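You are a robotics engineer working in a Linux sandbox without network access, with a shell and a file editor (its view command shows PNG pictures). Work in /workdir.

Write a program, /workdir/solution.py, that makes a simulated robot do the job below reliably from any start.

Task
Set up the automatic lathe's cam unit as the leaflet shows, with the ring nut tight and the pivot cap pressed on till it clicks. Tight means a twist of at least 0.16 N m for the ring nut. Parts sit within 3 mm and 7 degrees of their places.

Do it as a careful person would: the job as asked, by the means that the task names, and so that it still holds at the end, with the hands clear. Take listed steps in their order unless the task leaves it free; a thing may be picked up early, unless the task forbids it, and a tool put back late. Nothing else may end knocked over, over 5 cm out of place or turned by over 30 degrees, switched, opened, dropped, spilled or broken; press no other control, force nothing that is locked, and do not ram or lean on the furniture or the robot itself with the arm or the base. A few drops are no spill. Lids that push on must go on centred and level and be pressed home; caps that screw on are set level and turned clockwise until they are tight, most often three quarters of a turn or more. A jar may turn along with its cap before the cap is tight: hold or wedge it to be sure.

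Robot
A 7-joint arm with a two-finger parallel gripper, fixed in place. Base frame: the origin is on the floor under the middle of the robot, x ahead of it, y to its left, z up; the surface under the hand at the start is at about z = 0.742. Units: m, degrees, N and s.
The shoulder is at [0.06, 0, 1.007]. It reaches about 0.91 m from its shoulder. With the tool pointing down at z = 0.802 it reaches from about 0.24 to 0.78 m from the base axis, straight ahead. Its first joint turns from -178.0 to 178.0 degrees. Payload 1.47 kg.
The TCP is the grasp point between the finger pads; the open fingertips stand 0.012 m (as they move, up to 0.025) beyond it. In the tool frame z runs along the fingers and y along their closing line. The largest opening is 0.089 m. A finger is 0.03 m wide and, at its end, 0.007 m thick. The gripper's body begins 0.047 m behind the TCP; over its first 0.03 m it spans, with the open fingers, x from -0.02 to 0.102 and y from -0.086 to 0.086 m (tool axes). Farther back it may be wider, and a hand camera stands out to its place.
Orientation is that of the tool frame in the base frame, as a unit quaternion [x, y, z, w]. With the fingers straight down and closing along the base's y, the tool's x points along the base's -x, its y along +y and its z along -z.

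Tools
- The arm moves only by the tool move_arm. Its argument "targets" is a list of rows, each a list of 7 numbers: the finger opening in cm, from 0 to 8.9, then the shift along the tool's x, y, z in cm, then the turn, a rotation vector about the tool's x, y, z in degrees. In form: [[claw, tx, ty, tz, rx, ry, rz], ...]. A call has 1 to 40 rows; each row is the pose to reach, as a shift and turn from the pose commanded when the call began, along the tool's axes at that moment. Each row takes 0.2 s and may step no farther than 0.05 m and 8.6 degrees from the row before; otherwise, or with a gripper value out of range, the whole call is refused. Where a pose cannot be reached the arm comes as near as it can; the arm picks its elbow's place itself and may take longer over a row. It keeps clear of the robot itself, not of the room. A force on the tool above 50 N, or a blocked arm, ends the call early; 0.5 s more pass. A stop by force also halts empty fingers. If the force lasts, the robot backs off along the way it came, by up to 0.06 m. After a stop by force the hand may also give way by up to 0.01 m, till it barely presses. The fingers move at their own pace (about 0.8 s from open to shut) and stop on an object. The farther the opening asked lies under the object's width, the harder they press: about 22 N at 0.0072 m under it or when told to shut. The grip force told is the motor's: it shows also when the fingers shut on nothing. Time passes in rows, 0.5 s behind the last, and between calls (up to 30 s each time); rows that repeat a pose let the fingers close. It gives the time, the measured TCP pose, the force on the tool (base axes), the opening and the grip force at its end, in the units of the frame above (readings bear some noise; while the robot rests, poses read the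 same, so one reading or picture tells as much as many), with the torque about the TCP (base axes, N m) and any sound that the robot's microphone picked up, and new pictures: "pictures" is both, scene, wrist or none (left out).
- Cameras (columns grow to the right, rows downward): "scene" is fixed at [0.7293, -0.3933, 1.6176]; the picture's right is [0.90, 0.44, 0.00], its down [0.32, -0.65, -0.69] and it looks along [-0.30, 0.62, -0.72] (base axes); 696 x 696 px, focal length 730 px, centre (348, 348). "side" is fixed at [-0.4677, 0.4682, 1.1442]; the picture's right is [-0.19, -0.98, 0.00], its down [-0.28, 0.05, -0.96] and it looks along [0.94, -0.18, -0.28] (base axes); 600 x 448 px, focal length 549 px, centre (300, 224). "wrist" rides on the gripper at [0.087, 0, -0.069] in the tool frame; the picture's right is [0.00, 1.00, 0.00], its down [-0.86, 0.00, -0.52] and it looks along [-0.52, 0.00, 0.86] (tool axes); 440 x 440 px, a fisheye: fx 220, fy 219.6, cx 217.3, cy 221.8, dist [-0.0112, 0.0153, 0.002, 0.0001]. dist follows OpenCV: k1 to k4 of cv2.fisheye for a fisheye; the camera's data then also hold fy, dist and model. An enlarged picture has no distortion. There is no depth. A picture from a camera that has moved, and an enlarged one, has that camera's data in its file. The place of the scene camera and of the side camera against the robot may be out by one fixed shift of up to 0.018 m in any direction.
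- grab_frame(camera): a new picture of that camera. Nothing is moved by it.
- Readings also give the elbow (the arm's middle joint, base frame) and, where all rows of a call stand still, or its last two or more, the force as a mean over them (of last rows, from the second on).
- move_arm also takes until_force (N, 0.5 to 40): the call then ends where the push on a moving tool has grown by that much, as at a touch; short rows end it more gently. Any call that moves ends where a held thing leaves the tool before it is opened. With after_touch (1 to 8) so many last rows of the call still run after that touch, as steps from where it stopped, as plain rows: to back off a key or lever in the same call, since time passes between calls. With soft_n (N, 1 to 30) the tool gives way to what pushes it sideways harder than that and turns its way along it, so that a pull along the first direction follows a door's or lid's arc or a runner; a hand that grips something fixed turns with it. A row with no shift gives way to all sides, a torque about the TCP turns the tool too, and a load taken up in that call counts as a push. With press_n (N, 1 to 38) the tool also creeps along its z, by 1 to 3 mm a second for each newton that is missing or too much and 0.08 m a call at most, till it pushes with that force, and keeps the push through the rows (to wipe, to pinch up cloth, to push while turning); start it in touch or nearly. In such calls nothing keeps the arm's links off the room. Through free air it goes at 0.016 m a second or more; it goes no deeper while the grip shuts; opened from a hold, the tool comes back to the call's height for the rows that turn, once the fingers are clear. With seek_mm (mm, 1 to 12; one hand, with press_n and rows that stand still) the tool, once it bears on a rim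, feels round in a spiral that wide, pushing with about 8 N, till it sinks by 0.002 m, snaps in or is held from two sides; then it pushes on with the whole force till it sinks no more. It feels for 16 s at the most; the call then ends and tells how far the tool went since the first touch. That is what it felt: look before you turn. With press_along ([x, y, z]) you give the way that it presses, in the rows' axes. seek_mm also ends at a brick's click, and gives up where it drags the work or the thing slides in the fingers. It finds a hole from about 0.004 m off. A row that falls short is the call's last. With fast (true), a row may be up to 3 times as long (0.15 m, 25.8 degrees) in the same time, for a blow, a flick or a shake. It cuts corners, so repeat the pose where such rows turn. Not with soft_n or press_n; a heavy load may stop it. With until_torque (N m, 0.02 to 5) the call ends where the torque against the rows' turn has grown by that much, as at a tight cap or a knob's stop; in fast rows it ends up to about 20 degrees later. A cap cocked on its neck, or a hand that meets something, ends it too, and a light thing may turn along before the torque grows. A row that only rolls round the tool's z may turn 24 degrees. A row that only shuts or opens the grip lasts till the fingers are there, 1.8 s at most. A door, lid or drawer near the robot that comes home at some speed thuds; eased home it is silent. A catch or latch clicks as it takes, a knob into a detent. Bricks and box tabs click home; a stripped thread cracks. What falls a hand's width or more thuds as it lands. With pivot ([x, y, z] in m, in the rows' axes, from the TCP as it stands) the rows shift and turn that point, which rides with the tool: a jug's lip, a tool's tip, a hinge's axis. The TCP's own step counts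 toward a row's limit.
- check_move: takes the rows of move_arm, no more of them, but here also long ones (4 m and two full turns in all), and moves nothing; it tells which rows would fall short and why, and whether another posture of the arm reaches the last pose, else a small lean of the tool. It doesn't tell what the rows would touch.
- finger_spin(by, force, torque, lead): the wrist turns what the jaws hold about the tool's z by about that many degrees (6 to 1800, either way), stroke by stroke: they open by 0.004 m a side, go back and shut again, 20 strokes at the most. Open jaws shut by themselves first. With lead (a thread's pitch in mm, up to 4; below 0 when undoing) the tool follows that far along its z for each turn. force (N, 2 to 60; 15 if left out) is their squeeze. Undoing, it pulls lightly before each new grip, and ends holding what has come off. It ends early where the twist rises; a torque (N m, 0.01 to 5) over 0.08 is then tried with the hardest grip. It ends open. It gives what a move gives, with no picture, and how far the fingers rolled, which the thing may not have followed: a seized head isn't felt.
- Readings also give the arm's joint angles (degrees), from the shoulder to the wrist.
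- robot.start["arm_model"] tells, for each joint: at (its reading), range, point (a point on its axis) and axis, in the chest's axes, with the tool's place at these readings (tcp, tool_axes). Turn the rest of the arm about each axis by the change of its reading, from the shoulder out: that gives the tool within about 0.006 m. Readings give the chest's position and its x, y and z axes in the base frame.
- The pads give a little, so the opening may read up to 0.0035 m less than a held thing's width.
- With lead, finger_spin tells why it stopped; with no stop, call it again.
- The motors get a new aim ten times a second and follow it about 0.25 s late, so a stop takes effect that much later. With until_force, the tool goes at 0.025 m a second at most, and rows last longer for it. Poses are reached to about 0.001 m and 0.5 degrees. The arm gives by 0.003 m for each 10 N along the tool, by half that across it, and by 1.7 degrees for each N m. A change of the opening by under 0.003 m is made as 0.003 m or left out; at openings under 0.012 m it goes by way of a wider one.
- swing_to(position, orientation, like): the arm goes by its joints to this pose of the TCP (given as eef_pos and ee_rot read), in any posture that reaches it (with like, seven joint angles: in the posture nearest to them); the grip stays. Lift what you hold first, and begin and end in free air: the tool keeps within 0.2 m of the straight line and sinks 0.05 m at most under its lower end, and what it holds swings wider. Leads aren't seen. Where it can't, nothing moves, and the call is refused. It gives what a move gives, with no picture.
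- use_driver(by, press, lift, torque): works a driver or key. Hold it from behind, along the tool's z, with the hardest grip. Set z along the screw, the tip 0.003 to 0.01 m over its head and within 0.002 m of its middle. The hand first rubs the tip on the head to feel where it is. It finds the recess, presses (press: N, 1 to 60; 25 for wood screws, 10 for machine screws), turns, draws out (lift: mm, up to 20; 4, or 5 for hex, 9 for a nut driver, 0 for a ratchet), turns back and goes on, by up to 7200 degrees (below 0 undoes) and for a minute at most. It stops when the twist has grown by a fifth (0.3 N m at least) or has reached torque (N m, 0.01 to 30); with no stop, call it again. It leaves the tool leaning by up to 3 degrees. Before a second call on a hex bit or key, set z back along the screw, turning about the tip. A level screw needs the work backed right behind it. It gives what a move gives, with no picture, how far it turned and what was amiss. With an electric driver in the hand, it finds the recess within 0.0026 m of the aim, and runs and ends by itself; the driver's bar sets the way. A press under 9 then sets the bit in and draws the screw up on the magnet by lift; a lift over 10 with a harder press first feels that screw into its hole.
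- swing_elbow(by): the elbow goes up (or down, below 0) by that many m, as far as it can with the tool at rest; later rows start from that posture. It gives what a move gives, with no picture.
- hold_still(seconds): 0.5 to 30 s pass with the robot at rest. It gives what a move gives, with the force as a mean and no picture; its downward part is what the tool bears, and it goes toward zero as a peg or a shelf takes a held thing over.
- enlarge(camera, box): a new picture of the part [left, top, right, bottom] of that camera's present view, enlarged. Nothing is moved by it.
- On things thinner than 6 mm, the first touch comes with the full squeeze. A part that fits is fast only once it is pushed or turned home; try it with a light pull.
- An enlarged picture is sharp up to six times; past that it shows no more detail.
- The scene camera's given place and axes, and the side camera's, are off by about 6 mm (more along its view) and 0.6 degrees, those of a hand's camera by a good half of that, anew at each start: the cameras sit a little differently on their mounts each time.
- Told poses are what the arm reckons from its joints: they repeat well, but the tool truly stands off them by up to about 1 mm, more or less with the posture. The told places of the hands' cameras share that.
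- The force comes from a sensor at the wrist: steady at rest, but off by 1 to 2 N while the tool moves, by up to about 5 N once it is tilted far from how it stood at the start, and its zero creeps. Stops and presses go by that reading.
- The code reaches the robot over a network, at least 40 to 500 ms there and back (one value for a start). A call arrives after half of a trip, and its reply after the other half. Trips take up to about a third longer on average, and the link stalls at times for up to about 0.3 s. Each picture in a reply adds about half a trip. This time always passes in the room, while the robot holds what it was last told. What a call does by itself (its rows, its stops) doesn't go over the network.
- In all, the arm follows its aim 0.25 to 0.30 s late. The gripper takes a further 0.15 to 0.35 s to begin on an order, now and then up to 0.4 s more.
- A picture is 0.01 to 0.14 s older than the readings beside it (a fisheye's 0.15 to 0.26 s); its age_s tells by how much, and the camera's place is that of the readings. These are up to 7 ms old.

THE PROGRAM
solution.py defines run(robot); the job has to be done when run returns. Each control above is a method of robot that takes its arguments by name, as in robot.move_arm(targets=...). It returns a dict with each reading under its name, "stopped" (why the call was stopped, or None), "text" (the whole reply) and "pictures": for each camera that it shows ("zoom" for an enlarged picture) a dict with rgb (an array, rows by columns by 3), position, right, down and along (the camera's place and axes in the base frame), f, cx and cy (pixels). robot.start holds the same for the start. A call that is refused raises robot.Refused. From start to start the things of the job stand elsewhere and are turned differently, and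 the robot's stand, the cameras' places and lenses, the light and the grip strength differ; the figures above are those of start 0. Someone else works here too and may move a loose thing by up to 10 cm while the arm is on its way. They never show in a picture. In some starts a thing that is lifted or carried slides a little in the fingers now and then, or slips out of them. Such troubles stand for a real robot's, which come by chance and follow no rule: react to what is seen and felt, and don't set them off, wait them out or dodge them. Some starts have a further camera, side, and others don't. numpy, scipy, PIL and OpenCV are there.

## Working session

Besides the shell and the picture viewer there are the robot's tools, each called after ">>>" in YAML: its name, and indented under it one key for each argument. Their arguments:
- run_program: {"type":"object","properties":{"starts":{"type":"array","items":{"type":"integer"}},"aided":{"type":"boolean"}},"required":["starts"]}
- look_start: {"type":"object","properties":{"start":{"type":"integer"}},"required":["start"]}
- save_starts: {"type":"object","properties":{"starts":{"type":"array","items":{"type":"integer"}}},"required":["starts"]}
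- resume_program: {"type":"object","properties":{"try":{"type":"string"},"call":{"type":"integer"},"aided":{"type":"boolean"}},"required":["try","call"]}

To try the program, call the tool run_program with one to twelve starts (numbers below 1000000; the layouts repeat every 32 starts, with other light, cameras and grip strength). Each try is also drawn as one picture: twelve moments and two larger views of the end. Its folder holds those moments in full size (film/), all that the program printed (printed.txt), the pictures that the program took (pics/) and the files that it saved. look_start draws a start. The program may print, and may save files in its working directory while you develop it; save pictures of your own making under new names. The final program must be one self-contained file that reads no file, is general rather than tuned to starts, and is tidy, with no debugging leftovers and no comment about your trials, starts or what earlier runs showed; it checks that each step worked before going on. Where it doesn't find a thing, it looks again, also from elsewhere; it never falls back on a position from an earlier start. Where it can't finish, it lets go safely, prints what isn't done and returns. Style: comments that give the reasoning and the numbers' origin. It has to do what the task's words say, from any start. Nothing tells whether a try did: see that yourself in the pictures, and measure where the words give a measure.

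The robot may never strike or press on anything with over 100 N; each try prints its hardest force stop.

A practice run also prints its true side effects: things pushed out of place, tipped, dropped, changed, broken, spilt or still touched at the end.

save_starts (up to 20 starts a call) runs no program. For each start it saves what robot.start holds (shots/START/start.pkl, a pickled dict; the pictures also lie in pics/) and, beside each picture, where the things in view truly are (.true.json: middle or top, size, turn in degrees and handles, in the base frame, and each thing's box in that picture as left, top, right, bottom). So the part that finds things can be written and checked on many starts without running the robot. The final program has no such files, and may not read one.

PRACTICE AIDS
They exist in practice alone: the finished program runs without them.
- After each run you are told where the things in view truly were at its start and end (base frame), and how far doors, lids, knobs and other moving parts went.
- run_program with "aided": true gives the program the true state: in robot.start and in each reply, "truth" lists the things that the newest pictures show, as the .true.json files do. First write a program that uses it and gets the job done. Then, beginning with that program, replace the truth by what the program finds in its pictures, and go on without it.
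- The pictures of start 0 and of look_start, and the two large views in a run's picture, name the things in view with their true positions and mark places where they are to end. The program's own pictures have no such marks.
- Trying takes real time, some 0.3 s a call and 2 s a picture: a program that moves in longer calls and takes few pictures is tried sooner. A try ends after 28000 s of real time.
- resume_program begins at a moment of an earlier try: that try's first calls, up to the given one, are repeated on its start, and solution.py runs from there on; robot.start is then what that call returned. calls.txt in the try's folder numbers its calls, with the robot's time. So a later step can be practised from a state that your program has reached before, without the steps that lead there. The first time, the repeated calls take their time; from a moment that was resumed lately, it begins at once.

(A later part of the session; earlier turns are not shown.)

```bash
cd /workdir && cat src/c2_parts.py src/c3_unit.py
```

```text
# ---------------------------------------------------------------- the parts

# A part is a few convex pieces, each given by its corners, and the wires that show on its
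# upper and its lower faces. Its frame has its origin under its bore; seated, its axes are
# those of the unit.

def lathe(*profile, x=0.0):
    """A round piece with this profile of (radius, height)."""
    return np.vstack([arc([x, 0, z], radius, 48)[:, :3] for radius, z in profile])


def drum(radius, low, high, chamfer=0.0, x=0.0):
    return lathe((radius - chamfer, low), (radius, low + chamfer),
                 (radius, high - chamfer), (radius - chamfer, high), x=x)


def block(xs, ys, zs):
    return np.array([(x, y, z) for x in xs for y in ys for z in zs], float)


def cam_pieces(*lobes):
    """Hub, base circle and lobes; a lobe's radius runs evenly between its (angle, radius)."""
    pieces = [drum(15.3, 5.0, 15.0, 0.2), drum(20.4, 0, 5.6)]
    for angles, radii in (zip(*lobe) for lobe in lobes):
        steps = np.union1d(angles, np.arange(angles[0], angles[-1], 6))
        pieces.append(np.array([np.interp(a, angles, radii) * toward(a) + z * UP
                                for a in steps for z in (0, 5.6)]))
    return pieces


def keyed_bore(z):
    return np.vstack([arc(z * UP, 9.65, 36, -42, 222), line((-6.2, -6.9, z), (6.2, -6.9, z), 12)])


def keyed_top(z, rim_points):
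    """A keyed hub's rim (faint where brass meets brass), its D-shaped bore, and the white
    mark on the flat's side. The mark has no sign, as shining brass can be brighter than it."""
    mark = [line((x, -15.0, z), (x, -7.4, z), 10) for x in (-1.0, 1.0)]
    return np.vstack([arc(z * UP, 15.3, rim_points), keyed_bore(z), *mark])


def silhouette(eye, pieces, spacing):
    """Wires along the outline that convex pieces make together, as seen from `eye`."""
    axes = np.linalg.svd(eye[None])[2].T        # the first one lies along the line of sight
    hulls = []
    for corners in pieces:
        seen = (corners - eye) @ axes
        flat = np.float32(np.linalg.norm(eye) * seen[:, 1:] / seen[:, :1])
        order = cv2.convexHull(flat, returnPoints=False)[:, 0]
        hulls.append(np.hstack([flat, corners])[np.append(order, order[0])])
    wires = []
    for hull in hulls:
        run = np.append(0, np.cumsum(apart(hull[1:], hull[:-1])))
        stops = np.arange(spacing / 2, run[-1] - 0.1, spacing)
        here, ahead = (np.column_stack([np.interp(stops + lead, run, c) for c in hull.T])
                       for lead in (0, 0.1))
        outer = np.ones(len(stops), bool)
        for other in (h for h in hulls if h is not hull):
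            inward = np.diff(other[:, 1::-1], axis=0) * [-1, 1]
            outer &= np.any(here[:, :2] @ inward.T < (other[1:, :2] * inward).sum(1), axis=1)
        wires.append(np.column_stack([here[:, 2:], ahead[:, 2:], 0 * stops])[outer])
    return np.vstack(wires)


def points_in(piece):
    """Points all round a convex piece at its foot, waist and top, and some inside it."""
    rim = silhouette(200 * UP, [piece], 3)[:, :3]
    plan = np.vstack([rim, (rim[::3] + piece.mean(0)) / 2, piece.mean(0)]) * [1, 1, 0]
    heights = np.linspace(piece[:, 2].min(), piece[:, 2].max(), 3)
    return np.vstack([plan + z * UP for z in heights])


@dataclass(eq=False)
class Part:
    name: str
    pieces: list
    top: np.ndarray
    underside: np.ndarray
    hold: float         # the fingertips' height over its foot: clear of disc or bench
    rests: tuple        # pitch and roll of the ways it can lie on the bench, upright first
    round: bool = False

    def __post_init__(self):
        self.corners = np.vstack(self.pieces)
        self.height = self.corners[:, 2].max()
        self.span = np.hypot(*self.corners[:, :2].T).max()
        self.points = np.vstack([points_in(piece) for piece in self.pieces])

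    def model(self, scale, hidden=None):
        """The wire model as search() and refine() want it. `hidden` may tell which of its
        points, in the base frame, are covered by something else."""
        def wires(view, pose):
            eye = (view.eye - pose[:3]) @ axes_of(pose) / scale
            # A face that is seen at under 15 degrees shows too little.
            faces = [face for face, up in ((self.top, 1), (self.underside, -1))
                     if up * (eye[2] - face[0, 2]) > 0.26 * np.linalg.norm(eye)]
            found = np.vstack([silhouette(eye, self.pieces, np.sqrt(self.span) / 3), *faces])
            return found[~hidden(placed(found[:, :3], pose, scale))] if hidden else found
        return wires

    def resting(self, point, scale, *angles):
        """Its pose with these angles, its middle over the point and its lowest corner as
        high as the point."""
        pose = make_pose(0 * UP, *angles)
        middle = placed(self.height / 2 * UP, pose, scale)
        return moved(pose, point[:3] - [*middle[:2], placed(self.corners, pose, scale)[:, 2].min()])


FACES = ((0, 0), (0, 180))
FACES_AND_SIDE = (*FACES, (0, 90))
WHEEL = Part("worm wheel", [drum(15.3, 8.0, 16.6, 0.2), drum(25.6, 0, 8.1)],
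             keyed_top(16.4, 12), keyed_bore(0), 9.8, FACES)
RED, YELLOW, BLUE = (
    Part(name, cam_pieces(*lobes), keyed_top(14.8, 48), keyed_bore(0), 7.0, FACES)
    for name, *lobes in (
        ("red cam", [(20, 20.4), (165, 35.9), (181, 20.4)]),
        ("yellow cam", [(5, 20.4), (50, 32.4), (125, 32.4), (170, 20.4)]),
        ("blue cam", [(-5, 20.4), (28, 32.5), (34, 32.5), (85, 22.3)],
         [(100, 22.3), (152, 32.6), (157, 32.6), (196, 20.4)])))
NUT = Part("ring nut", [drum(14.9, 4.1, 15.0, 0.6), drum(9.3, 0, 5.0, 0.5)],
           arc(14.4 * UP, 5.85, 20, sign=-1),
           np.vstack([arc(0.3 * UP, 9.1, 20), arc(1.0 * UP, 5.85, 20, sign=1)]),
           4.0, FACES_AND_SIDE, round=True)
SPACER = Part("lever spacer", [drum(9.65, 0, 16.6, 0.5)],
              arc(15.9 * UP, 4.85, 20, sign=-1), arc(0.7 * UP, 4.85, 20, sign=1),
              6.0, ((0, 0), (0, 90)), round=True)
CAP = Part("pivot cap", [lathe((8.4, 0), (8.8, 0.4), (8.8, 14.8), (5.6, 17.5))],
           arc(17.5 * UP, 5.6, 12), arc(0 * UP, 5.25, 20, sign=1),
           3.5, FACES_AND_SIDE, round=True)
# Hub, roller, arm, fork and its tines. On its back a lever may dip by 10 at the roller.
LEVER = Part("follower lever",
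             [drum(9.7, 0, 15.0, 0.6), drum(8.3, 0.9, 5.3, 0.5, x=-50.0),
              block((-46, 0), (-5.5, 5.5), (0.4, 5.2)), block((0, 30.4), (-6.8, 6.8), (0.4, 5.2)),
              *(block((29, 43.4), (3.25 * side, 6.9 * side), (0.4, 5.2)) for side in (1, -1))],
             np.vstack([arc(14.0 * UP, 4.85, 16, sign=-1), arc([-50.0, 0, 7.1], 2.75, 10)]),
             arc(1.0 * UP, 4.85, 16, sign=1),
             3.5, (*FACES_AND_SIDE, (0, -90), (-10, 180)))


# How far the six figures of a pose may be off: lying on a known level, on a rod, anyhow.
LYING = np.array([5, 5, 0.02, 10, 0.05, 0.05])
SEATED = np.array([0.3, 0.3, 0.7, 5, 0.1, 0.1])
LOOSE = np.array([3, 3, 3, 5, 3, 3])


def best_fit(fits):
    return max(fits, key=lambda fit: fit[1])


def fit_near(view, model, guesses, scale, radius, doubt):
    """The best pose within `radius` of one of the guesses, and its share of seen edges."""
    if len(guesses) * radius ** 2 > 600:
        rough = search(view, model, guesses, scale, radius, step=1.6)
        guesses, radius = [moved(rough, yaw=a) for a in (0, -1.5, 1.5, -3, 3)], 2.4
    return refine(view, model, search(view, model, guesses, scale, radius), scale, doubt)


def fit_resting(view, part, near, scale, radius):
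    """The pose and share of a part near that pose on the bench, whichever way it lies."""
    fits = []
    for pitch, roll in part.rests:
        # Yaws that look alike are fitted apart, as only the fine fit can tell between them.
        if part is LEVER:
            groups = [near[3] + end + np.arange(-9, 10, 3) for end in (0, 180)]
        elif part.round and roll != 90:
            groups = [[0]]
        else:
            groups = np.split(np.arange(0, 360, 6), 6 if part.round else 2)
        for yaws in groups:
            guesses = [part.resting(near, scale, yaw, pitch, roll) for yaw in yaws]
            fits.append(fit_near(view, part.model(scale), guesses, scale, radius, LYING))
    return best_fit(fits)


# ---------------------------------------------------------------- the unit

# The kit's dimensions were measured by triangulation in hand camera pictures. They all
# share one scale factor, which is measured anew from the plate's label and line.
# The unit's frame: origin on the plate's top at the shaft, x along the levers toward the
# guide pin; the white line runs along -y.
PLATE_X, PLATE_Y, PLATE_THICKNESS = (-55.5, 129.5), (-62.5, 43.0), 15.3
BOLTS = [(x, y, 0) for x in (-43.5, 117.5) for y in (-49.5, 30.5)]
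COLLAR = 3.0            # the height of the collars on which the two stacks rest
LABEL, WHITE_LINE = (27.72, 92.64, -60.8, -46.82), (-1.0, 1.0, -52.0, -20.0)
LABEL_MIDDLE = np.array([60.2, -53.8, 0.0])
MARKINGS_MIDDLE = np.array([45.0, -42.0, 0.0])
MARKINGS = np.vstack([white_patch(*LABEL, (24, 10, 24, 10)),
                      white_patch(*WHITE_LINE, (1, 14, 0, 14))])


@dataclass(frozen=True)
class Rod:
    tip: tuple
    radius: float
    collar_radius: float


SHAFT = Rod((0.0, 0.0, 79.5), 9.4, 19.0)
POST = Rod((50.0, -29.8, 75.5), 4.7, 12.0)
PIN = Rod((85.1, -29.8, 60.5), 2.7, 2.7)


class Unit:
    """The plate with all that stands on it, in the base frame."""

    def __init__(self, pose, scale):
        self.pose, self.scale = pose, scale
        self.bench = pose[2] - PLATE_THICKNESS * scale
        self.stacks = {SHAFT: [], POST: [], PIN: []}
        self.markings = [self.place(block(m[:2], m[2:], [0])) for m in (LABEL, WHITE_LINE)]
        self.pieces = [self.place(drum(8, 0, 6) + at) for at in BOLTS]
        # Points to keep the hand away from, by the rod that they belong to.
        plate = block(np.linspace(*PLATE_X, 38), np.linspace(*PLATE_Y, 22), [0])
        self.points = {None: [self.place(plate), *(bolt[::8] for bolt in self.pieces)]}
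        for rod in self.stacks:
            foot, height = np.array([*rod.tip[:2], 0]), rod.tip[2]
            self.pieces += [self.place(foot + drum(rod.radius, 0, height)),
                            self.place(foot + drum(rod.collar_radius, 0, COLLAR))]
            self.points[rod] = [self.place(arc(foot + z * UP, rod.radius, 12)[:, :3])
                                for z in np.linspace(0, height, 12)]

    def place(self, points):
        return placed(points, self.pose, self.scale)

    def over_plate(self, points):
        x, y, _ = np.moveaxis(placed(points, inverse(self.pose)) / self.scale, -1, 0)
        return (PLATE_X[0] < x) & (x < PLATE_X[1]) & (PLATE_Y[0] < y) & (y < PLATE_Y[1])

    def seat(self, rod):
        """The pose of the next part on a rod."""
        z = COLLAR + sum(part.height for part in self.stacks[rod])
        return make_pose(self.place((*rod.tip[:2], z)), self.pose[3])

    def add(self, part, rod):
        self.pieces += [placed(piece, self.seat(rod), self.scale) for piece in part.pieces]
        self.points[rod].append(placed(part.points, self.seat(rod), self.scale))
        self.stacks[rod].append(part)


def markings(view, pose):
    return MARKINGS


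def fit_markings(view, pose, scale, radius):
    """The plate's pose by one picture; a loose height stands in for the unknown scale."""
    pose = search(view, markings, [pose + [0, 0, 0, a, 0, 0] for a in (-2, 0, 2)], scale, radius)
    for _ in range(2):
        pose, share = refine(view, markings, pose, scale, np.array([15, 15, 20, 3, 0.4, 0.4]))
    return pose, share


def calibrate(sightings, scale):
    """The plate's pose, the kit's scale and the camera's mount error that together explain
    several sightings (view, pose at this scale), with the median miss in pixels."""
    edges = [find_edges(view, MARKINGS, pose, scale, 2.0) for view, pose in sightings]
    # The task gives the mount error as about 3.5 mm and 0.35 degrees. The told tool
    # positions scatter by some 0.15 mm between postures, so each view may shift that much.
    doubt = np.array([3.5] * 3 + [0.35] * 3 + [0.15] * 3 * len(sightings))

    def misses(x):
        for (view, _), found, shift in zip(sightings, edges, x[11:].reshape(-1, 3)):
            view.set_mount(x[5:11])
            yield edge_errors(view, MARKINGS, make_pose(x[:3] + shift, x[3]), x[4], found)

    x = np.concatenate([sightings[-1][1][:4], [scale], 0 * doubt])
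    for loss in ("linear", "soft_l1"):
        x = least_squares(lambda x: np.concatenate([*misses(x), 0.4 * x[5:] / doubt]), x,
                          loss=loss, f_scale=0.5, x_scale="jac").x
    return make_pose(x[:3], x[3]), x[4], x[5:11], np.median(np.abs([*misses(x)]))
```

```bash
cd /workdir && cat src/d_bench.py src/e_arm.py
```

```text
# ---------------------------------------------------------------- the bench from above

class Plan:
    """A hand camera picture laid out on a level plane, one pixel to the millimetre."""

    def __init__(self, view, middle, half, z):
        self.corner = np.array([middle[0] - half, middle[1] - half, z])
        x, y = np.meshgrid(np.arange(2 * half), np.arange(2 * half))
        points = self.corner + np.dstack([x, y, 0 * x])
        pixels = view.project(points)
        # The gripper's white shell fills the picture's foot and shows the colour cast.
        white = np.median(view.rgb[385:420, 150:290], axis=(0, 1))
        self.rgb = np.clip(view.sample(pixels) * white.mean() / white, 0, 255)
        # The open fingertips reach up to row 255; the lens goes dark 225 from its centre.
        self.seen = (view.shows(pixels) & (pixels[..., 1] < 245)
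                     & (np.linalg.norm(pixels - view.centre, axis=-1) < 220))
        self.seen[[0, -1]] = self.seen[:, [0, -1]] = False

    def point(self, pixels):
        return self.corner + np.insert(np.asarray(pixels, float), 2, 0, axis=-1)


def blobs(mask, least):
    """The pixels (column, row) of each connected patch with at least that area."""
    count, index, stats, _ = cv2.connectedComponentsWithStats(mask.astype(np.uint8))
    return [np.argwhere(index == k)[:, ::-1] for k in range(1, count)
            if stats[k, cv2.CC_STAT_AREA] >= least]


def share_of(mask, pixels):
    return mask[pixels[:, 1], pixels[:, 0]].mean()


def disc(size):
    return cv2.getStructuringElement(cv2.MORPH_ELLIPSE, (size, size))


def oblong(pixels):
    """Middle, length, width and direction of the tightest rectangle."""
    middle, (a, b), angle = cv2.minAreaRect(pixels.astype(np.float32))
    return (middle, a, b, angle) if a >= b else (middle, b, a, angle + 90)


def label_guesses(plan):
    """Middle and direction of the three places that look most like the plate's label, a
    pale strip of 65 x 14 on a darker ground."""
    # Closing wipes out the label's lettering.
    pale = cv2.morphologyEx(plan.rgb.min(axis=2), cv2.MORPH_CLOSE, disc(9))[::2, ::2]
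    x, y = np.meshgrid(np.arange(-44, 45, 2), np.arange(-44, 45, 2))
    angles, scores = np.arange(0, 180, 3), []
    for cos, sin, _ in map(toward, angles):
        inside = np.minimum(34 - np.abs(x * cos + y * sin), 7.5 - np.abs(y * cos - x * sin))
        scores.append(cv2.matchTemplate(np.pad(pale, 22, "edge"), np.float32(inside.clip(-1, 1)),
                                        cv2.TM_CCOEFF_NORMED))
    scores = np.array(scores) * plan.seen[::2, ::2]
    for _ in range(3):
        k, row, col = np.unravel_index(scores.argmax(), scores.shape)
        yield plan.point((2 * col, 2 * row)), angles[k]
        scores[:, max(row - 20, 0):row + 20, max(col - 20, 0):col + 20] = 0


def filled(mask):
    outlines, _ = cv2.findContours(mask.astype(np.uint8), cv2.RETR_EXTERNAL,
                                   cv2.CHAIN_APPROX_SIMPLE)
    return cv2.drawContours(np.zeros(mask.shape, np.uint8), outlines, -1, 1, -1) > 0


def grown(mask, by):
    return cv2.dilate(mask.astype(np.uint8), disc(2 * by + 1)) > 0


def opened(mask, size):
    return cv2.morphologyEx(mask.astype(np.uint8), cv2.MORPH_OPEN, disc(size)) > 0


def closed(mask, size):
    return cv2.morphologyEx(mask.astype(np.uint8), cv2.MORPH_CLOSE, disc(size)) > 0


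# The parts by their hue; a cam on its back shows only grey steel.
REDDISH, YELLOWISH, GREYISH = (RED, CAP), (WHEEL, YELLOW, SPACER), (NUT, LEVER, RED, YELLOW, BLUE)


@dataclass(eq=False)
class Sighting:
    kinds: tuple            # what it can be by its hue
    part: Part              # which of them by its size; None if that doesn't tell
    pose: np.ndarray        # the middle and direction of its patch, on the bench
    points: np.ndarray      # its patch
    core: np.ndarray        # where the patch is thickest


class BenchLook(Plan):
    """What one wide picture shows on the green bench and plate. It goes by hue, which
    shadows and sheen change little: log(green / red) is about 0.3 on the bench, 0 on black
    and grey parts, -0.2 on brass and yellow, -0.55 on the orange cap, -0.8 on the red hub."""

    def __init__(self, view, unit):
        self.eye, self.unit = view.eye, unit
        # Most of what shows of the parts lies about 10 above the bench.
        super().__init__(view, view.eye, 300, unit.bench + 10)
        red, green, blue = np.moveaxis(np.log(cv2.GaussianBlur(self.rgb, (0, 0), 1.2) + 6), 2, 0)
        greenish = self.seen & (green - red > 0.12) & (green - blue > 0.05)
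        if not greenish.any():
            raise Retry("the bench is not in view")
        self.warm = (green - red < 0.1) & (red - blue > 0.55)
        self.bluish = (blue - green > 0.25) & (blue - red > 0.5)
        self.redness = (red - green) / np.maximum(red - blue, 0.1)
        self.paleness = red - np.median(red[greenish])
        other = self.seen & (self.bluish | (green - red < np.median((green - red)[greenish]) / 2))

        # The unit's markings are known by their paleness too, as a part may lie on them.
        pale = closed((self.paleness > 0.25) & ~self.warm, 7)
        markings = self.shadow_of(unit.markings, 4) & grown(pale, 2)
        self.covered = self.shadow_of(unit.pieces, 3)
        other &= ~self.covered & ~markings
        # Floor and leaflet are far larger than any heap of parts.
        self.beyond = self.mask_of(blobs(other, 9000))
        self.top = filled(self.mask_of(sorted(blobs(self.seen & ~self.beyond, 1), key=len)[-1:]))
        # A part that has rolled up to one of them shows as a bulge in its border.
        bulges = self.beyond & ~opened(filled(self.beyond), 61) & ~grown(pale, 2)
        bulges = self.mask_of(p for p in blobs(opened(bulges, 7), 150)
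                              if oblong(p)[1] < 125 and share_of(grown(self.top, 2), p) > 0.05)
        # Stains on the bench are under 80 square mm, and glints on edges under 3 wide.
        self.things = bulges | self.mask_of(blobs(opened(other, 3) & self.top, 80))
        self.sightings = self.sort_out()

    def mask_of(self, patches):
        mask = np.zeros_like(self.seen)
        for pixels in patches:
            mask[pixels[:, 1], pixels[:, 0]] = True
        return mask

    def pixels_of(self, points):
        """Where points at any height appear in the plan."""
        sight = points - self.eye
        flat = self.eye + sight * (self.corner[2] - self.eye[2]) / sight[..., 2:]
        return np.rint((flat - self.corner)[..., :2]).astype(np.int32)

    def points_of(self, mask, z):
        """A mask's pixels as points, were they at height z."""
        flat = self.point(np.argwhere(mask)[:, ::-1])
        return self.eye + (flat - self.eye) * (z - self.eye[2]) / (self.corner[2] - self.eye[2])

    def shadow_of(self, pieces, margin):
        """The mask of all that these convex pieces cover."""
        mask = np.zeros(self.seen.shape, np.uint8)
        for corners in pieces:
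            cv2.fillConvexPoly(mask, cv2.convexHull(self.pixels_of(corners)), 1)
        return grown(mask, margin)

    def read(self, mask, points):
        """A mask's values where these points appear; false outside the plan."""
        pixels = np.clip(self.pixels_of(points) + 1, 0, len(mask) + 1)
        return np.pad(mask, 1)[pixels[..., 1], pixels[..., 0]]

    def patches(self, mask, least):
        """Of each patch that is wholly in view: its pixels, length and width (unscaled)."""
        rim = grown(~self.seen, 3)
        for pixels in blobs(filled(closed(mask, 5)), least):
            if not share_of(rim, pixels):
                yield pixels, *(np.array(oblong(pixels)[1:3]) / self.unit.scale)

    def sighting(self, kinds, part, pixels):
        middle, _, _, angle = oblong(pixels)
        pose = at_height(make_pose(self.point(middle), angle), self.unit.bench)
        depth = cv2.distanceTransform(np.uint8(self.mask_of([pixels])), cv2.DIST_L2, 5)
        points = self.point(pixels)
        core = points[np.argmax(depth[pixels[:, 1], pixels[:, 0]] - apart(points, pose) / 15)]
        # The size of a patch tells nothing where the unit may cover some of it.
        return Sighting(kinds, None if share_of(grown(self.covered, 2), pixels) else part,
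                        pose, points, core)

    def sort_out(self):
        """The coloured parts by hue and width, then what is left by its size."""
        found = [((BLUE,), BLUE, p) for p, _, _ in self.patches(self.things & self.bluish, 250)]
        for pixels, _, width in self.patches(self.things & self.warm, 150):
            # Redness is at most 0.3 on brass and yellow, at least 0.37 on orange and red.
            if share_of(self.redness > 0.33, pixels) > 0.5:
                found.append((REDDISH, CAP if width < 24.5 else RED, pixels))
            else:
                part = SPACER if width < 24.5 else YELLOW if width < 42 else WHEEL
                found.append((YELLOWISH, part, pixels))
        rest = self.things.copy()
        for _, part, pixels in found:
            # A cam's grey disc reaches up to 21 beyond its hub.
            rest &= ~grown(self.mask_of([pixels]), 25 if part in (RED, YELLOW, BLUE) else 4)
        for pixels, length, width in self.patches(rest, 150):
            lever, nut = length > 80 and width < 36, length < 44 and width > 26
            found.append((GREYISH, LEVER if lever else NUT if nut else None, pixels))
        return [self.sighting(*patch) for patch in found]

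    def paper_border(self):
        """Bench points that touch something large and pale."""
        paper = grown(self.beyond & (self.paleness > 0.3), 10)
        return self.points_of(self.top & grown(self.beyond, 3) & paper, self.unit.bench)


class BenchMap:
    """What the looks so far have shown: where things lie and where the bench is bare."""
    CELL = 3

    def __init__(self, unit):
        # The bench within the arm's reach, in the unit's frame.
        x, y = np.meshgrid(np.arange(-440, 500, self.CELL), np.arange(-320, 220, self.CELL))
        self.points = placed(np.dstack([x, y, 0 * x]), at_height(unit.pose, unit.bench))
        self.plate = unit.over_plate(self.points)
        self.bare, self.taken = np.zeros_like(self.plate), np.zeros_like(self.plate)
        self.sightings = []

    def update(self, look):
        seen = look.read(look.seen & ~look.covered, self.points)
        self.bare[seen] = look.read(look.top & ~look.things, self.points)[seen]
        self.taken[seen] = look.read(look.things, self.points)[seen]
        unsure = grown(~look.seen | look.covered, 12)
        self.sightings = [new for new in look.sightings
                          if apart(self.points, new.pose).min() < self.CELL] + [
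            old for old in self.sightings
            if not look.read(~unsure, old.points).all()
            and all(apart(old.pose, new.pose) > 15 for new in look.sightings)]

    def clear(self, points):
        """Note that the thing with these points has been taken up."""
        self.taken[self.taken] = apart_from_all(self.points[self.taken], points) > 8
        self.sightings = [s for s in self.sightings if apart(points, s.core).min() > 16]

    def free_spots(self, radius):
        """Points with that much bare bench round them, and how much there is. They keep 40
        more from the bench's edge, as a part may hop when it is let go."""
        free, inland = (self.CELL * distance_transform_edt(np.pad(mask, 1))[1:-1, 1:-1]
                        for mask in (self.bare & ~self.plate, filled(self.bare)))
        fit = (free > radius) & (inland > radius + 40)
        return self.points[fit], free[fit]


def leaflet_points(border, unit):
    """Points all over the leaflet's face, from the longest straight stretch of the paper's
    border behind the unit. Its easel leans it back by 35 degrees; 32 is on the safe side."""
    border = border[(border - unit[:3]) @ toward(unit[3] + 90) > 50]
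    foot, back = border[:0], None
    for angle in unit[3] + np.arange(50, 130, 0.5) if len(border) else ():
        depth = border @ toward(angle)
        counts, bins = np.histogram(depth, np.arange(depth.min(), depth.max() + 6, 3))
        on_line = border[np.abs(depth - bins[counts.argmax()] - 1.5) < 3]
        if len(on_line) > len(foot):
            foot, back = on_line, toward(angle)
    if len(foot) < 200:
        return np.zeros((0, 3))
    side, middle = np.cross(back, UP), foot.mean(0)
    ends = (foot - middle) @ side
    return np.array([middle + s * side + h * (UP + back * np.tan(np.radians(32)))
                     for s in np.arange(ends.min() - 10, ends.max() + 20, 10)
                     for h in (0, 8, 16, 24, *range(35, 290, 15))])


# ---------------------------------------------------------------- the arm

# The hand's frame is the tool's turned over: x toward the camera, y along the closing line,
# z from the TCP toward the wrist. So its pitch and roll are 0 with the fingers down, and a
# pitch above 0 lowers the camera.
TURNED_OVER = np.array([1.0, -1.0, -1.0])
CAMERA = np.array([87.0, 0.0, 69.0])
OPEN = 89.0
WRIST_LIMIT = 140.0     # the last joint ends at 175; beyond 140 the elbow starts to wander


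def tip_length(gap):
    """How far the fingertips stand beyond the TCP (measured by touching the bench)."""
    return float(np.interp(gap, [20, 30, 38, 45, 60, 89], [24.8, 24.4, 23.8, 23.1, 20.6, 11.8]))


def hand_boxes(gap):
    """The hand as boxes, measured in pictures: x from and to, half width, lower end."""
    tips, half = -tip_length(gap), gap / 2
    return [(-15, 15, half + 7, tips), (-8, 8, half + 13, tips + 8),             # pads, backing
            (-13, 13, half + 32, tips + 40), (-13, 13, half + 47, tips + 55),    # finger links
            (-28, 28, 52, 47), (0, 112, 18, 50), (-60, 0, 52, 85)]       # body, camera, plug


def hand_corners(gap):
    return np.vstack([block((x0, x1), (-half, half), [z]) for x0, x1, half, z in hand_boxes(gap)])


def clearance(points, hand, gap):
    """The least distance of points from the hand and its way in; below 0 inside it."""
    x, y, z = ((points - hand[:3]) @ axes_of(hand)).T
    out = np.array([[np.maximum(x0 - x, x - x1), np.abs(y) - half, low - z]
                    for x0, x1, half, low in hand_boxes(gap)])
    distances = np.linalg.norm(np.maximum(out, 0), axis=1) + np.minimum(out.max(1), 0)
    return distances.min(initial=np.inf)


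def hand_at(point, width, yaw, pitch=0.0, shift=0.0):
    """The hand's pose for closing on a thing of that width, with the pads' lowest corner as
    high as the point and their middle `shift` from it toward the camera."""
    x, _, z = axes_of(make_pose(point, yaw, pitch)).T
    tips = point + shift * x + (15 * abs(x[2]) - shift * x[2]) * UP
    return make_pose(tips + tip_length(width) * z, yaw, pitch)


class Arm:
    """Moves in the base frame. The joints stick by about half a millimetre, so the commanded
    pose, the aim, is kept here rather than taken from the readings."""

    def __init__(self, robot):
        self.robot = robot
        self.reading = start = robot.start
        self.lens = start["pictures"]["wrist"]
        self.mount = np.zeros(6)
        self.heard = []
        self.opening = min(OPEN, self.gap)
        model, chest = start["arm_model"], np.array(start["chest axes"])
        self.start_angles = np.array(model["at"])
        self.joint_points = 1000 * (start["chest position"] + np.array(model["point"]) @ chest)
        self.joint_axes = np.array(model["axis"]) @ chest
        self.shoulder = self.joint_points[0]
        self.aim = self.start_pose = self.pose

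    @property
    def gap(self):
        return 1000 * self.reading["finger_gap"]

    @property
    def pose(self):
        """The hand's measured pose."""
        return pose_from(1000 * np.array(self.reading["eef_pos"]),
                         Rotation.from_quat(self.reading["ee_rot"]).as_matrix() * TURNED_OVER)

    def holds(self):
        """Grips are asked 12 too narrow, of which the pads give up to 3.5."""
        return self.gap > self.opening + 2.5

    def has_heard(self, sound):
        return any(sound in line for line in self.heard)

    def bearing(self, point):
        return heading(point[:2] - self.shoulder[:2])

    def radius(self, point):
        return apart(point, self.shoulder)

    def wrist_angle(self, hand):
        """The last joint's angle with the hand at this place and yaw."""
        return wrap(self.bearing(hand) - hand[3])

    def with_wrist_at(self, hand, angle):
        return moved(hand, yaw=self.wrist_angle(hand) - angle)

    def forward(self, angles):
        position, axes = self.start_pose[:3], axes_of(self.start_pose)
        for k in reversed(range(7)):
            change = turn(self.joint_axes[k] * (angles[k] - self.start_angles[k]))
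            position = change @ (position - self.joint_points[k]) + self.joint_points[k]
            axes = change @ axes
        return position, axes

    def posture(self, hand):
        """Joint angles for a pose with the elbow straight up (third joint at 0)."""
        def errors(angles):
            at, axes = self.forward(np.insert(angles, 2, 0))
            return np.concatenate([at - hand[:3], 200 * (axes - axes_of(hand)).ravel()])

        guess = [self.bearing(hand), 20, 90, 0, 65, self.wrist_angle(hand)]
        return np.insert(least_squares(errors, guess, method="lm").x, 2, 0)

    def reaches(self, hand):
        """From the arm's model: the wrist's middle lies 247 behind the TCP and 76 aside, and
        at most 649 from the shoulder; 12 less keeps the elbow bent."""
        span = placed(self.shoulder, inverse(hand)) - 247 * UP
        return 220 < np.hypot(span[2], np.hypot(*span[:2]) - 76) < 637

    def drawn_in(self, hand, suits=lambda hand: True):
        """A far pose moved toward the shoulder till it is within reach and suits."""
        while self.radius(hand) > 400 and not (self.reaches(hand) and suits(hand)):
            hand = moved(hand, -2 * toward(self.bearing(hand)))
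        return hand

    def way(self, start, goal, step):
        """Poses along the straightest way within reach, no more than a row apart; the wrist
        turns the way round that its joint allows."""
        change = goal - start
        change[3] = (wrap(self.bearing(goal) - self.bearing(start))
                     + self.wrist_angle(start) - self.wrist_angle(goal))
        count = np.ceil(max(1, np.linalg.norm(change[:3]) / step, np.linalg.norm(change[3:]) / 8))
        return [self.drawn_in(start + k / count * change) for k in np.arange(1, count + 1)]

    def call(self, control, **arguments):
        try:
            self.reading = getattr(self.robot, control)(**arguments)
        except self.robot.Refused as why:
            raise Retry(f"the robot refuses ({why})") from why
        self.heard += [line for line in self.reading["text"].splitlines() if "heard" in line]

    def send(self, poses, **options):
        axes = axes_of(self.aim)
        rows = [[self.opening / 10, *((pose - self.aim)[:3] @ axes * TURNED_OVER / 10).tolist(),
                 *(rotvec_of(axes.T @ axes_of(pose)) * TURNED_OVER).tolist()] for pose in poses]
        self.call("move_arm", targets=rows, **options)

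    def move(self, *goals, step=30.0, **options):
        """Go straight from pose to pose. False if the move was stopped or fell short."""
        poses = [pose for start, goal in zip((self.aim, *goals), goals)
                 for pose in self.way(start, goal, step)]
        # 20 rows turn less than half a turn, which keeps the rotation vectors unambiguous.
        for first in range(0, len(poses), 20):
            batch = poses[first:first + 20]
            self.send(batch, **options)
            if self.reading["stopped"] or np.linalg.norm((self.pose - batch[-1])[:3]) > 8:
                self.note_stop(batch[-1])
                return False
            self.aim = batch[-1]
        return True

    def note_stop(self, goal):
        """After a stop on a straight way the aim lies on it, as far along as the hand got."""
        way, done = goal - self.aim, (self.pose - self.aim)[:3]
        way = way * (way[:3] @ done) / max(way[:3] @ way[:3], 1e-9)
        straight = np.linalg.norm((goal - self.aim)[3:]) < 0.5
        self.aim = self.aim + way if straight and np.linalg.norm(way[:3] - done) < 3 else self.pose

    def to_height(self, z, **options):
        return self.move(at_height(self.aim, z), **options)

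    def push(self, shift):
        """Shift the aim while the hand bears on something, and give the force."""
        goal = moved(self.aim, shift)
        self.send([goal])
        self.aim = self.pose if self.reading["stopped"] else goal
        return np.array(self.reading["wrist_force"])

    def swing(self, hand):
        """Go by the joints, elbow up. This also makes the aim exactly known."""
        self.call("swing_to", position=(hand[:3] / 1000).tolist(),
                  orientation=Rotation.from_matrix(axes_of(hand) * TURNED_OVER).as_quat().tolist(),
                  like=self.posture(hand).tolist())
        self.aim = self.pose if self.reading["stopped"] else hand

    def grip(self, opening):
        self.opening = float(np.clip(opening, 0, OPEN))
        self.send([self.aim] * 2)

    def rest(self):
        """Let the arm settle (a picture is up to 0.26 s old) and give the mean force."""
        self.call("hold_still", seconds=0.5)
        return np.array(self.reading["mean force"])

    def wide_view(self):
        self.rest()
        return View(self.robot.grab_frame(camera="wrist")["pictures"]["wrist"], self.mount)

    def close_view(self, point, radius):
        """An enlarged picture of the ball round a point."""
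        self.rest()
        # The camera rides on the hand, so the start's camera data serve for aiming.
        lens = View(self.lens, self.mount)
        point = placed(placed(point[:3], inverse(self.pose)), self.start_pose)
        # Pictures get no sharper beyond 6 times.
        half = np.clip(lens.focal[0] * radius / np.linalg.norm(point - lens.eye),
                       lens.size[0] / 12, lens.size[0] / 3)
        middle = np.clip(lens.project(point), half, lens.size - half)
        box = np.rint([*(middle - half), *(middle + half)]).astype(int).tolist()
        return View(self.robot.enlarge(camera="wrist", box=box)["pictures"]["zoom"], self.mount)
```

```bash
cd /workdir && cat src/f_scout.py; cat dev/wrap.py dev/drops.py
```

```text
# ---------------------------------------------------------------- finding things

TRAVEL = 155.0          # the TCP over the bench: the hand then clears all that stands on it
LOOSE_HEIGHT = 19.0     # of the tallest part on the bench, the cap
# Where to look at the bench from, in the unit's frame: x, y and the camera's side. The
# first four see most of it.
STATIONS = [(-180, -50, 180), (45, -50, 180), (45, -50, 0), (270, -50, 0),
            (340, 70, 45), (45, 70, 90), (-260, 70, 135), (-360, -110, 180),
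            (45, -200, 180), (45, -200, 0), (440, -110, 0)]
# A model in the right pose has 0.7 or more of its wires on edges. By chance it gets up to
# 0.4 in a given place on the bench, 0.5 on a stack, and 0.6 as the best of a wide search.
POOR_FIT, FAIR_FIT, GOOD_FIT = 0.45, 0.55, 0.62


def first_sight_of_unit(arm, scene):
    """Look for the plate's label, first where the scene camera is aimed."""
    plate = BENCH_GUESS + PLATE_THICKNESS
    aim = scene.eye + scene.axes[:, 2] * (BENCH_GUESS - scene.eye[2]) / scene.axes[2, 2]
    for aside in (0, 20, -20, 45, -45):
        bearing = arm.bearing(aim) + aside
        spot = np.array([*arm.shoulder[:2], BENCH_GUESS]) + 400 * toward(bearing)
        arm.swing(make_pose(spot + 230 * UP, bearing, -25))
        plan = Plan(arm.wide_view(), spot + 150 * toward(bearing), 300, plate)
        for middle, angle in label_guesses(plan):
            view = arm.close_view(middle, 90)
            guesses = [(make_pose(middle - s * turn(a * UP) @ LABEL_MIDDLE, a), s)
                       for a in (angle, angle + 180) for s in (0.88, 0.94, 1.0, 1.06, 1.12)]
            pose, share, scale = best_fit((*fit_markings(view, guess, s, 6), s)
                                          for guess, s in guesses)
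            # The label alone, as when it is taken the wrong way round, makes up 0.71.
            if share > 0.85:
                ratio = (plate - view.eye[2]) / (pose[2] - view.eye[2])
                at = view.eye + ratio * (pose[:3] - view.eye)
                return view, make_pose(at, pose[3]), scale * ratio
    raise Failure("the cam unit is nowhere to be seen")


def measure_unit(arm, scene):
    """Views with the hand turned and pitched both ways tell the camera's mount error from
    the plate's place."""
    view, pose, scale = first_sight_of_unit(arm, scene)
    sightings = [(view, pose)]
    for at, side, pitch in (((45, -90, 150), 90, -10), ((45, -55, 150), 0, -20),
                            ((45, -55, 140), 0, 15), ((45, -55, 140), 180, 15),
                            ((45, -55, 150), 180, -20)):
        arm.move(make_pose(placed(at, pose), pose[3] + side, pitch))
        view = arm.close_view(placed(MARKINGS_MIDDLE, pose, scale), 75)
        seen, share = fit_markings(view, pose, scale, 25)
        if share > GOOD_FIT:
            sightings.append((view, seen))
    pose, scale, arm.mount, miss = calibrate(sightings, scale)
    if len(sightings) < 5 or miss > 0.5:
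        raise Failure("the views of the cam unit don't agree")
    return Unit(pose, scale)


class Scout:
    """Takes the hand camera to where it can tell a part's pose."""

    def __init__(self, arm, unit):
        self.arm, self.unit, self.map = arm, unit, BenchMap(unit)
        self.visits = []        # where the present part has been sought in vain
        self.leaflet = np.zeros((0, 3))
        border = [self.look_from(station).paper_border() for station in STATIONS[:4]]
        self.leaflet = leaflet_points(np.vstack(border), unit.pose)

    def fixed_points(self, *without):
        """Points on the leaflet, on the plate and on all that stands on it, but these rods."""
        return np.vstack([self.leaflet, *(points for rod, group in self.unit.points.items()
                                          if rod not in without for points in group)])

    def loose_points(self):
        return self.map.points[self.map.taken] + LOOSE_HEIGHT * UP

    def obstacles(self, own):
        """Points on all that is near a loose thing, given by its own points."""
        loose = self.loose_points()
        # Blur and slant make a thing's patch up to 7 larger than the thing.
        points = np.vstack([loose[apart_from_all(loose, own) > 8], self.fixed_points()])
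        return points[apart(points, own.mean(0)) < 200]

    def hover(self, point, yaw, height=TRAVEL):
        """Go over a point, fingers down, as near as the arm and the leaflet allow."""
        arm, hand = self.arm, at_height(make_pose(point[:3], yaw), self.unit.bench + height)
        hand = arm.with_wrist_at(hand, np.clip(arm.wrist_angle(hand), -125, 125))
        arm.opening = OPEN
        arm.move(arm.drawn_in(hand, lambda at: clearance(self.leaflet, at, OPEN) > 15))

    def look(self):
        look = BenchLook(self.arm.wide_view(), self.unit)
        self.map.update(look)
        return look

    def look_from(self, station):
        x, y, side = station
        self.hover(placed((x, y, 0), self.unit.pose), self.unit.pose[3] + side, 215)
        return self.look()

    def look_around(self):
        """Look to both sides of the hand, as after a part has fallen."""
        at = self.arm.aim
        for side in sorted((90, -90), key=lambda a: abs(a + self.arm.wrist_angle(at))):
            self.hover(at, self.arm.bearing(at) + side, 215)
            self.look()

    def doubt(self, part, sighting):
        """How little a sighting promises: 0 if it looks like the part, 1 if it might be it,
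        3 if it looks like another one; each vain visit to its place adds 1."""
        looks = 0 if sighting.part is part else 1 if sighting.part is None else 3
        # Whatever has fallen onto the plate is in the way and comes first.
        return (looks + sum(apart(sighting.pose, at) < 20 for at in self.visits)
                - 2 * self.unit.over_plate(sighting.core))

    def find(self, part, loose_parts):
        """A sighting of the part and its pose; no pose if it doesn't lie flat on the bench."""
        arm, stations = self.arm, list(STATIONS)
        for _ in range(3 * len(STATIONS)):
            lead = min((s for s in self.map.sightings if part in s.kinds), default=None,
                       key=lambda s: (self.doubt(part, s), apart(s.pose, arm.aim)))
            if stations and (lead is None or self.doubt(part, lead) > 2):
                stations.sort(key=lambda s: apart(self.unit.place((*s[:2], 0)), arm.aim))
                self.look_from(stations.pop(0))
                continue
            if lead is None:
                break
            # It may have been moved since: look again, with the camera right over it.
            yaw = arm.bearing(lead.pose)
            self.hover(lead.pose[:3] - 50 * toward(yaw), yaw)
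            self.map.sightings.remove(lead)
            near = [s for s in self.look().sightings if apart(s.pose, lead.pose) < 25
                    and part in s.kinds and s.part in (part, None, lead.part)]
            self.visits.append(lead.pose)
            if not near:
                continue
            sighting = min(near, key=lambda s: apart(s.pose, lead.pose))
            kinds = [part] if sighting.part is part else set(sighting.kinds) & set(loose_parts)
            pose, share, kind = self.examine(sighting, kinds, yaw)
            points = placed(kind.points, pose, self.unit.scale)
            flat = share > GOOD_FIT and self.unit.over_plate(points).mean() < 0.05
            if flat and kind is part:
                self.visits.pop()
                return sighting, pose
            if not flat and sighting.part in (part, None):
                return sighting, None
        raise Failure(f"the {part.name} is nowhere to be seen")

    def examine(self, sighting, kinds, yaw):
        """The best of these parts' fits; a slanting view tells best which way up one lies."""
        self.hover(sighting.pose[:3] + 45 * toward(yaw), yaw)
        view = self.arm.close_view(sighting.pose[:3] + 8 * UP, max(k.span for k in kinds) + 14)
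        return best_fit((*fit_resting(view, kind, sighting.pose, self.unit.scale, 14), kind)
                        for kind in kinds)

    def pose_between_fingers(self, part, expected, doubt):
        """The pose and share of a part that the pads flank or hold."""
        arm, scale = self.arm, self.unit.scale
        view = arm.close_view(expected[:3] + 5 * UP, part.span + 12)
        to_hand = inverse(arm.pose)
        model = part.model(scale, lambda p: np.abs(placed(p, to_hand)[:, 1]) > arm.gap / 2)
        fits = [refine(view, model, expected, scale, doubt)]
        guesses = [moved(expected, z * UP, a) for z in range(-8, 7, 2) if abs(z) <= 3 * doubt[2]
                   for a in ((0,) if part.round else (-4, 0, 4))]
        pose, share = fit_near(view, model, guesses, scale, 8, doubt)
        # That it has stayed in place is the likelier case.
        pose, share = (pose, share) if share > fits[0][1] + 0.05 else fits[0]
        if part.round:
            pose = compose(pose, make_pose(0 * UP, expected[3] - pose[3]))
        return pose, share

    def pose_on_rod(self, part, rod):
        """The pose of a part on its rod, seated or caught higher up; None if it isn't there."""
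        arm, scale, seat = self.arm, self.unit.scale, self.unit.seat(rod)
        # From the plate's nearest front corner the other stack isn't in the way.
        yaw = arm.bearing(seat) + (125 if rod is SHAFT else -125)
        self.hover(seat[:3] + 55 * toward(yaw), yaw)

        def hidden(points):
            # The foot of a small part is mirrored in the steel that it stands on.
            ahead, aside, up = ((points - seat[:3]) @ turn(heading(view.eye - seat[:3]) * UP)).T
            return (ahead < 0) & (np.abs(aside) < rod.radius + 1) | (up < 2) & part.round

        model = part.model(scale, hidden)
        view = arm.close_view(seat[:3] + 12 * UP, part.span + 12)
        # The cams' rims behind the post can mimic the cap's outline, but not its orange.
        red, _, blue = view.sample(view.project(seat[None, None, :3] + 10 * UP))[0, 0]
        if part is CAP and red < 1.7 * blue:
            return None
        pose, share = best_fit(refine(view, model, moved(seat, z * UP), scale, SEATED)
                               for z in (0, 5, 8, 11))
        if share > FAIR_FIT:
            return pose
        # What fell onto the rod may sit at any height and be turned, or hang askew.
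        room = self.unit.place(rod.tip)[2] - seat[2]
        view = arm.close_view(seat[:3] + (8 + room / 2) * UP, np.hypot(part.span, room / 2) + 8)
        turned, straight = ([0], [0]) if part.round else (range(0, 360, 6), range(-24, 25, 8))
        attitudes = [(yaw, 0, 0) for yaw in turned] + [
            (yaw, *12 * toward(a)[:2]) for yaw in straight for a in range(0, 360, 45)]
        guesses = [seat + make_pose(z * UP, *attitude)
                   for z in np.arange(0, room + 2, 3) for attitude in attitudes]
        pose, _ = fit_near(view, model, guesses, scale, 5, LOOSE)
        pose, share = refine(view, model, pose, scale, LOOSE)
        return pose if share > GOOD_FIT and pose[2] > seat[2] - 4 else None




# ======== development logging
import pickle, traceback, time as _time
np.set_printoptions(precision=2, suppress=True, linewidth=200)
LOG = open('log.txt', 'w'); PICS = []; G = {}
def log(*a): print(*a, file=LOG, flush=True)
def rel(p): u = G['unit']; return (placed(p[:3], inverse(u.pose)) + (u.pose[2] - u.bench) * UP).round()
class Proxy:
    def __init__(s, robot): s.r = robot; s.start = robot.start; s.Refused = robot.Refused; s.n = 0; s.truth = []; s.lost = None
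    def __getattr__(s, name):
        f = getattr(s.r, name)
        def call(**k):
            if 'hook' in G: k = G['hook'](name, k)
            out = f(**k); s.n += 1
            if out.get('truth'):
                s.truth = out['truth']
                if s.lost and name == 'grab_frame':
                    why, nm, at = s.lost
                    c = [t for t in s.truth if t['name'].replace('plate ', '') == nm and not any(np.abs(np.array(t['centre']) - o).max() < .004 for o in G.get('old', []))]
                    t = min(c, key=lambda t: apart(1000 * np.array(t['centre']), at), default=None)
                    if t: s.lost = None
                    log(why, nm, 'from', rel(at), *(('to', rel(1000 * np.array(t['centre'])), 'tilt', t['tilt']) if t else ('unseen',)), f'#{s.n}')
                elif name == 'grab_frame': G['old'] = [np.array(t['centre']) for t in s.truth if t['name'] == 'follower lever'] + G.get('old', [])[:12]
            for cam, p in (out.get('pictures') or {}).items():
                PICS.append(dict(n=s.n, cam=cam, pic=p, hand=G['arm'].pose, gap=G['arm'].gap, truth=out.get('truth')))
            if 'eef_pos' in out and name not in ('enlarge', 'grab_frame'):
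                extra = {a: b for a, b in out.items() if a not in ('eef_pos','ee_rot','wrist_force','ft_torque','finger_gap','finger_force','joint angles','time','text','truth','pictures','elbow','chest position','chest axes','mean force') and b is not None and not a.startswith(('joints', 'stopped in'))}
                if 'stopped' in extra: extra['stopped'] = extra['stopped'].replace('the force on the tool changed by as much as was asked', 'FORCE').split('; the commanded')[0]
                if 'left the tool' in extra.get('stopped', ''): s.lost = 'SLIP', G['part'].name, 1000 * np.array(out['eef_pos']) - 30 * UP
                kk = {a: b for a, b in k.items() if a not in ('targets', 'position', 'orientation', 'like', 'seconds')}
                if 'targets' in k: kk['rows'] = len(k['targets'])
                log(f'   #{s.n} t{out["time"]:.1f} {name[:5]}', kk, 1000 * np.array(out['eef_pos']), 'F', np.array(out.get('mean force', out['wrist_force'])), 'T', np.array(out['ft_torque']), f'gap {1000*out["finger_gap"]:.1f}/{out["finger_force"]:.0f} q3,7 {out["joint angles"][2]:.0f},{out["joint angles"][6]:.0f}', extra or '')
            return out
        return call
def brief(v):
    if isinstance(v, Part): return v.name
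    if isinstance(v, Rod): return ''
    if isinstance(v, Grip): return f'G({v.hand.round(1)},{v.width:.1f})'
    if isinstance(v, Sighting): return f'{v.part.name if v.part else "?"}{rel(v.pose)[:2]}'
    if isinstance(v, (tuple, list, set)): return '(' + ' '.join(brief(x) for x in list(v)[:4]) + ')'
    if isinstance(v, np.ndarray): return str(v) if v.size <= 8 else ''
    if isinstance(v, (float, np.floating)): return f'{v:.2f}'
    if isinstance(v, (int, str, bool, np.integer, np.bool_)) or v is None: return str(v)
    if isinstance(v, BenchLook): return ', '.join(map(brief, v.sightings)) + f' pic{len(PICS)-1}'
    return ''
def traced(cls, name, enter):
    f = getattr(cls, name)
    def g(self, *a, **k):
        if name == 'do_step': G['part'] = a[0]
        if enter: log('>', name, *map(brief, a[:enter]))
        if name == 'let_go' and a: G['robot'].lost = 'TURNED', G['part'].name, G['arm'].aim[:3]
        try: out = f(self, *a, **k)
        except (Retry, Failure) as e:
            if not hasattr(e, 'told'): log('!', name, repr(e), f'#{G["robot"].n}'); e.told = 1
            raise
        if out is not None or name == 'pose_on_rod': log('<', name, brief(out))
        return out
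    setattr(cls, name, g)
for _c, _n, _e in [(Job, 'do_step', 1), (Job, 'attempt', 3), (Job, 'approach', 1), (Job, 'thread', 1), (Job, 'set_down', 1), (Job, 'turn_up', 2), (Job, 'tighten', 2), (Job, 'press_cap', 1), (Job, 'pick', 0), (Job, 'held_now', 0), (Job, 'let_go', 0), (Scout, 'look', 0), (Scout, 'find', 0), (Scout, 'examine', 0), (Scout, 'pose_on_rod', 0)]: traced(_c, _n, _e)
def keep(cls, key):
    init = cls.__init__
    def init2(self, *a): G[key] = self; init(self, *a)
    cls.__init__ = init2
keep(Arm, 'arm'); keep(Unit, 'unit'); keep(Job, 'job')
_model = Part.model
def _model2(self, *a): m = _model(self, *a); m.part = self; return m
Part.model = _model2
_refine = refine
def refine(view, model, *a):
    out = _refine(view, model, *a)
    if hasattr(model, 'part'):
        PICS[-1].setdefault('fits', []).append(('fit', model.part.name, out, None)); PICS[-1]['fits'].sort(key=lambda f: f[2][1])
        who = [f.name for f in traceback.extract_stack() if f.name in ('pose_on_rod', 'pose_between_fingers')]
        if who: log('  fit', who[0][5:], brief(out), f'pic{len(PICS)-1}')
    return out
_move = Arm.move
def _move2(self, *goals, **k):
    ok = _move(self, *goals, **k); log('     err', compose(inverse(goals[-1]), self.pose), ok); return ok
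Arm.move = _move2
_run = run
def run(robot):
    G['robot'] = Proxy(robot); t0 = _time.process_time()
    try: _run(G['robot'])
    except Failure as e: print('FAILURE', e)
    except Exception: print(traceback.format_exc()[-600:]); log(traceback.format_exc())
    u = G.get('unit')
    pickle.dump(dict(pics=PICS, unit=u and u.pose, scale=u and u.scale, mount=G['arm'].mount, bench=u and u.bench), open('out.pkl', 'wb'))
    log('UNIT', u and u.pose, u and u.scale, 'cpu', round(_time.process_time() - t0))

# ======== drop experiment: the fingers are opened on the way to the rod
SEED, DROPS = 2, 1
def _run(robot):
    arm, steps = Arm(robot), list(STEPS)
    job = Job(arm, measure_unit(arm, View(robot.start["pictures"]["scene"])))
    rng = np.random.default_rng(SEED + int(robot.start["pictures"]["scene"]["rgb"].sum()))
    def hook(name, k):
        who = [f.name for f in traceback.extract_stack()]
        if name == 'move_arm' and G['left'] > 0 and job.at_rod and 'carry' in who and 'carry_into_the_open' not in who and 'until_force' not in k:
            G['left'] -= 1
            rows = [list(r) for r in k['targets']]; n = len(rows); i = int(rng.integers(max(n - 6, 0), n))
            rows += [list(rows[-1]) for _ in range(10)]
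            for r in rows[i:i + 5]: r[0] = (arm.gap + 6) / 10
            robot.lost = 'SLIP*', G['part'].name, arm.aim[:3]
            return dict(k, targets=rows)
        return k
    G['hook'] = hook; failed = []
    while steps:
        G['left'] = DROPS
        try:
            if steps[0][1] not in failed: job.do_step(*steps[0], [part for part, _ in steps])
        except (Failure, Retry) as e: _print('FAILURE', e); failed.append(steps[0][1])
        steps.pop(0)
_print = print
def print(*a, **k):
    if k or 'trying again' not in a[0]: _print(*a, **k)
```

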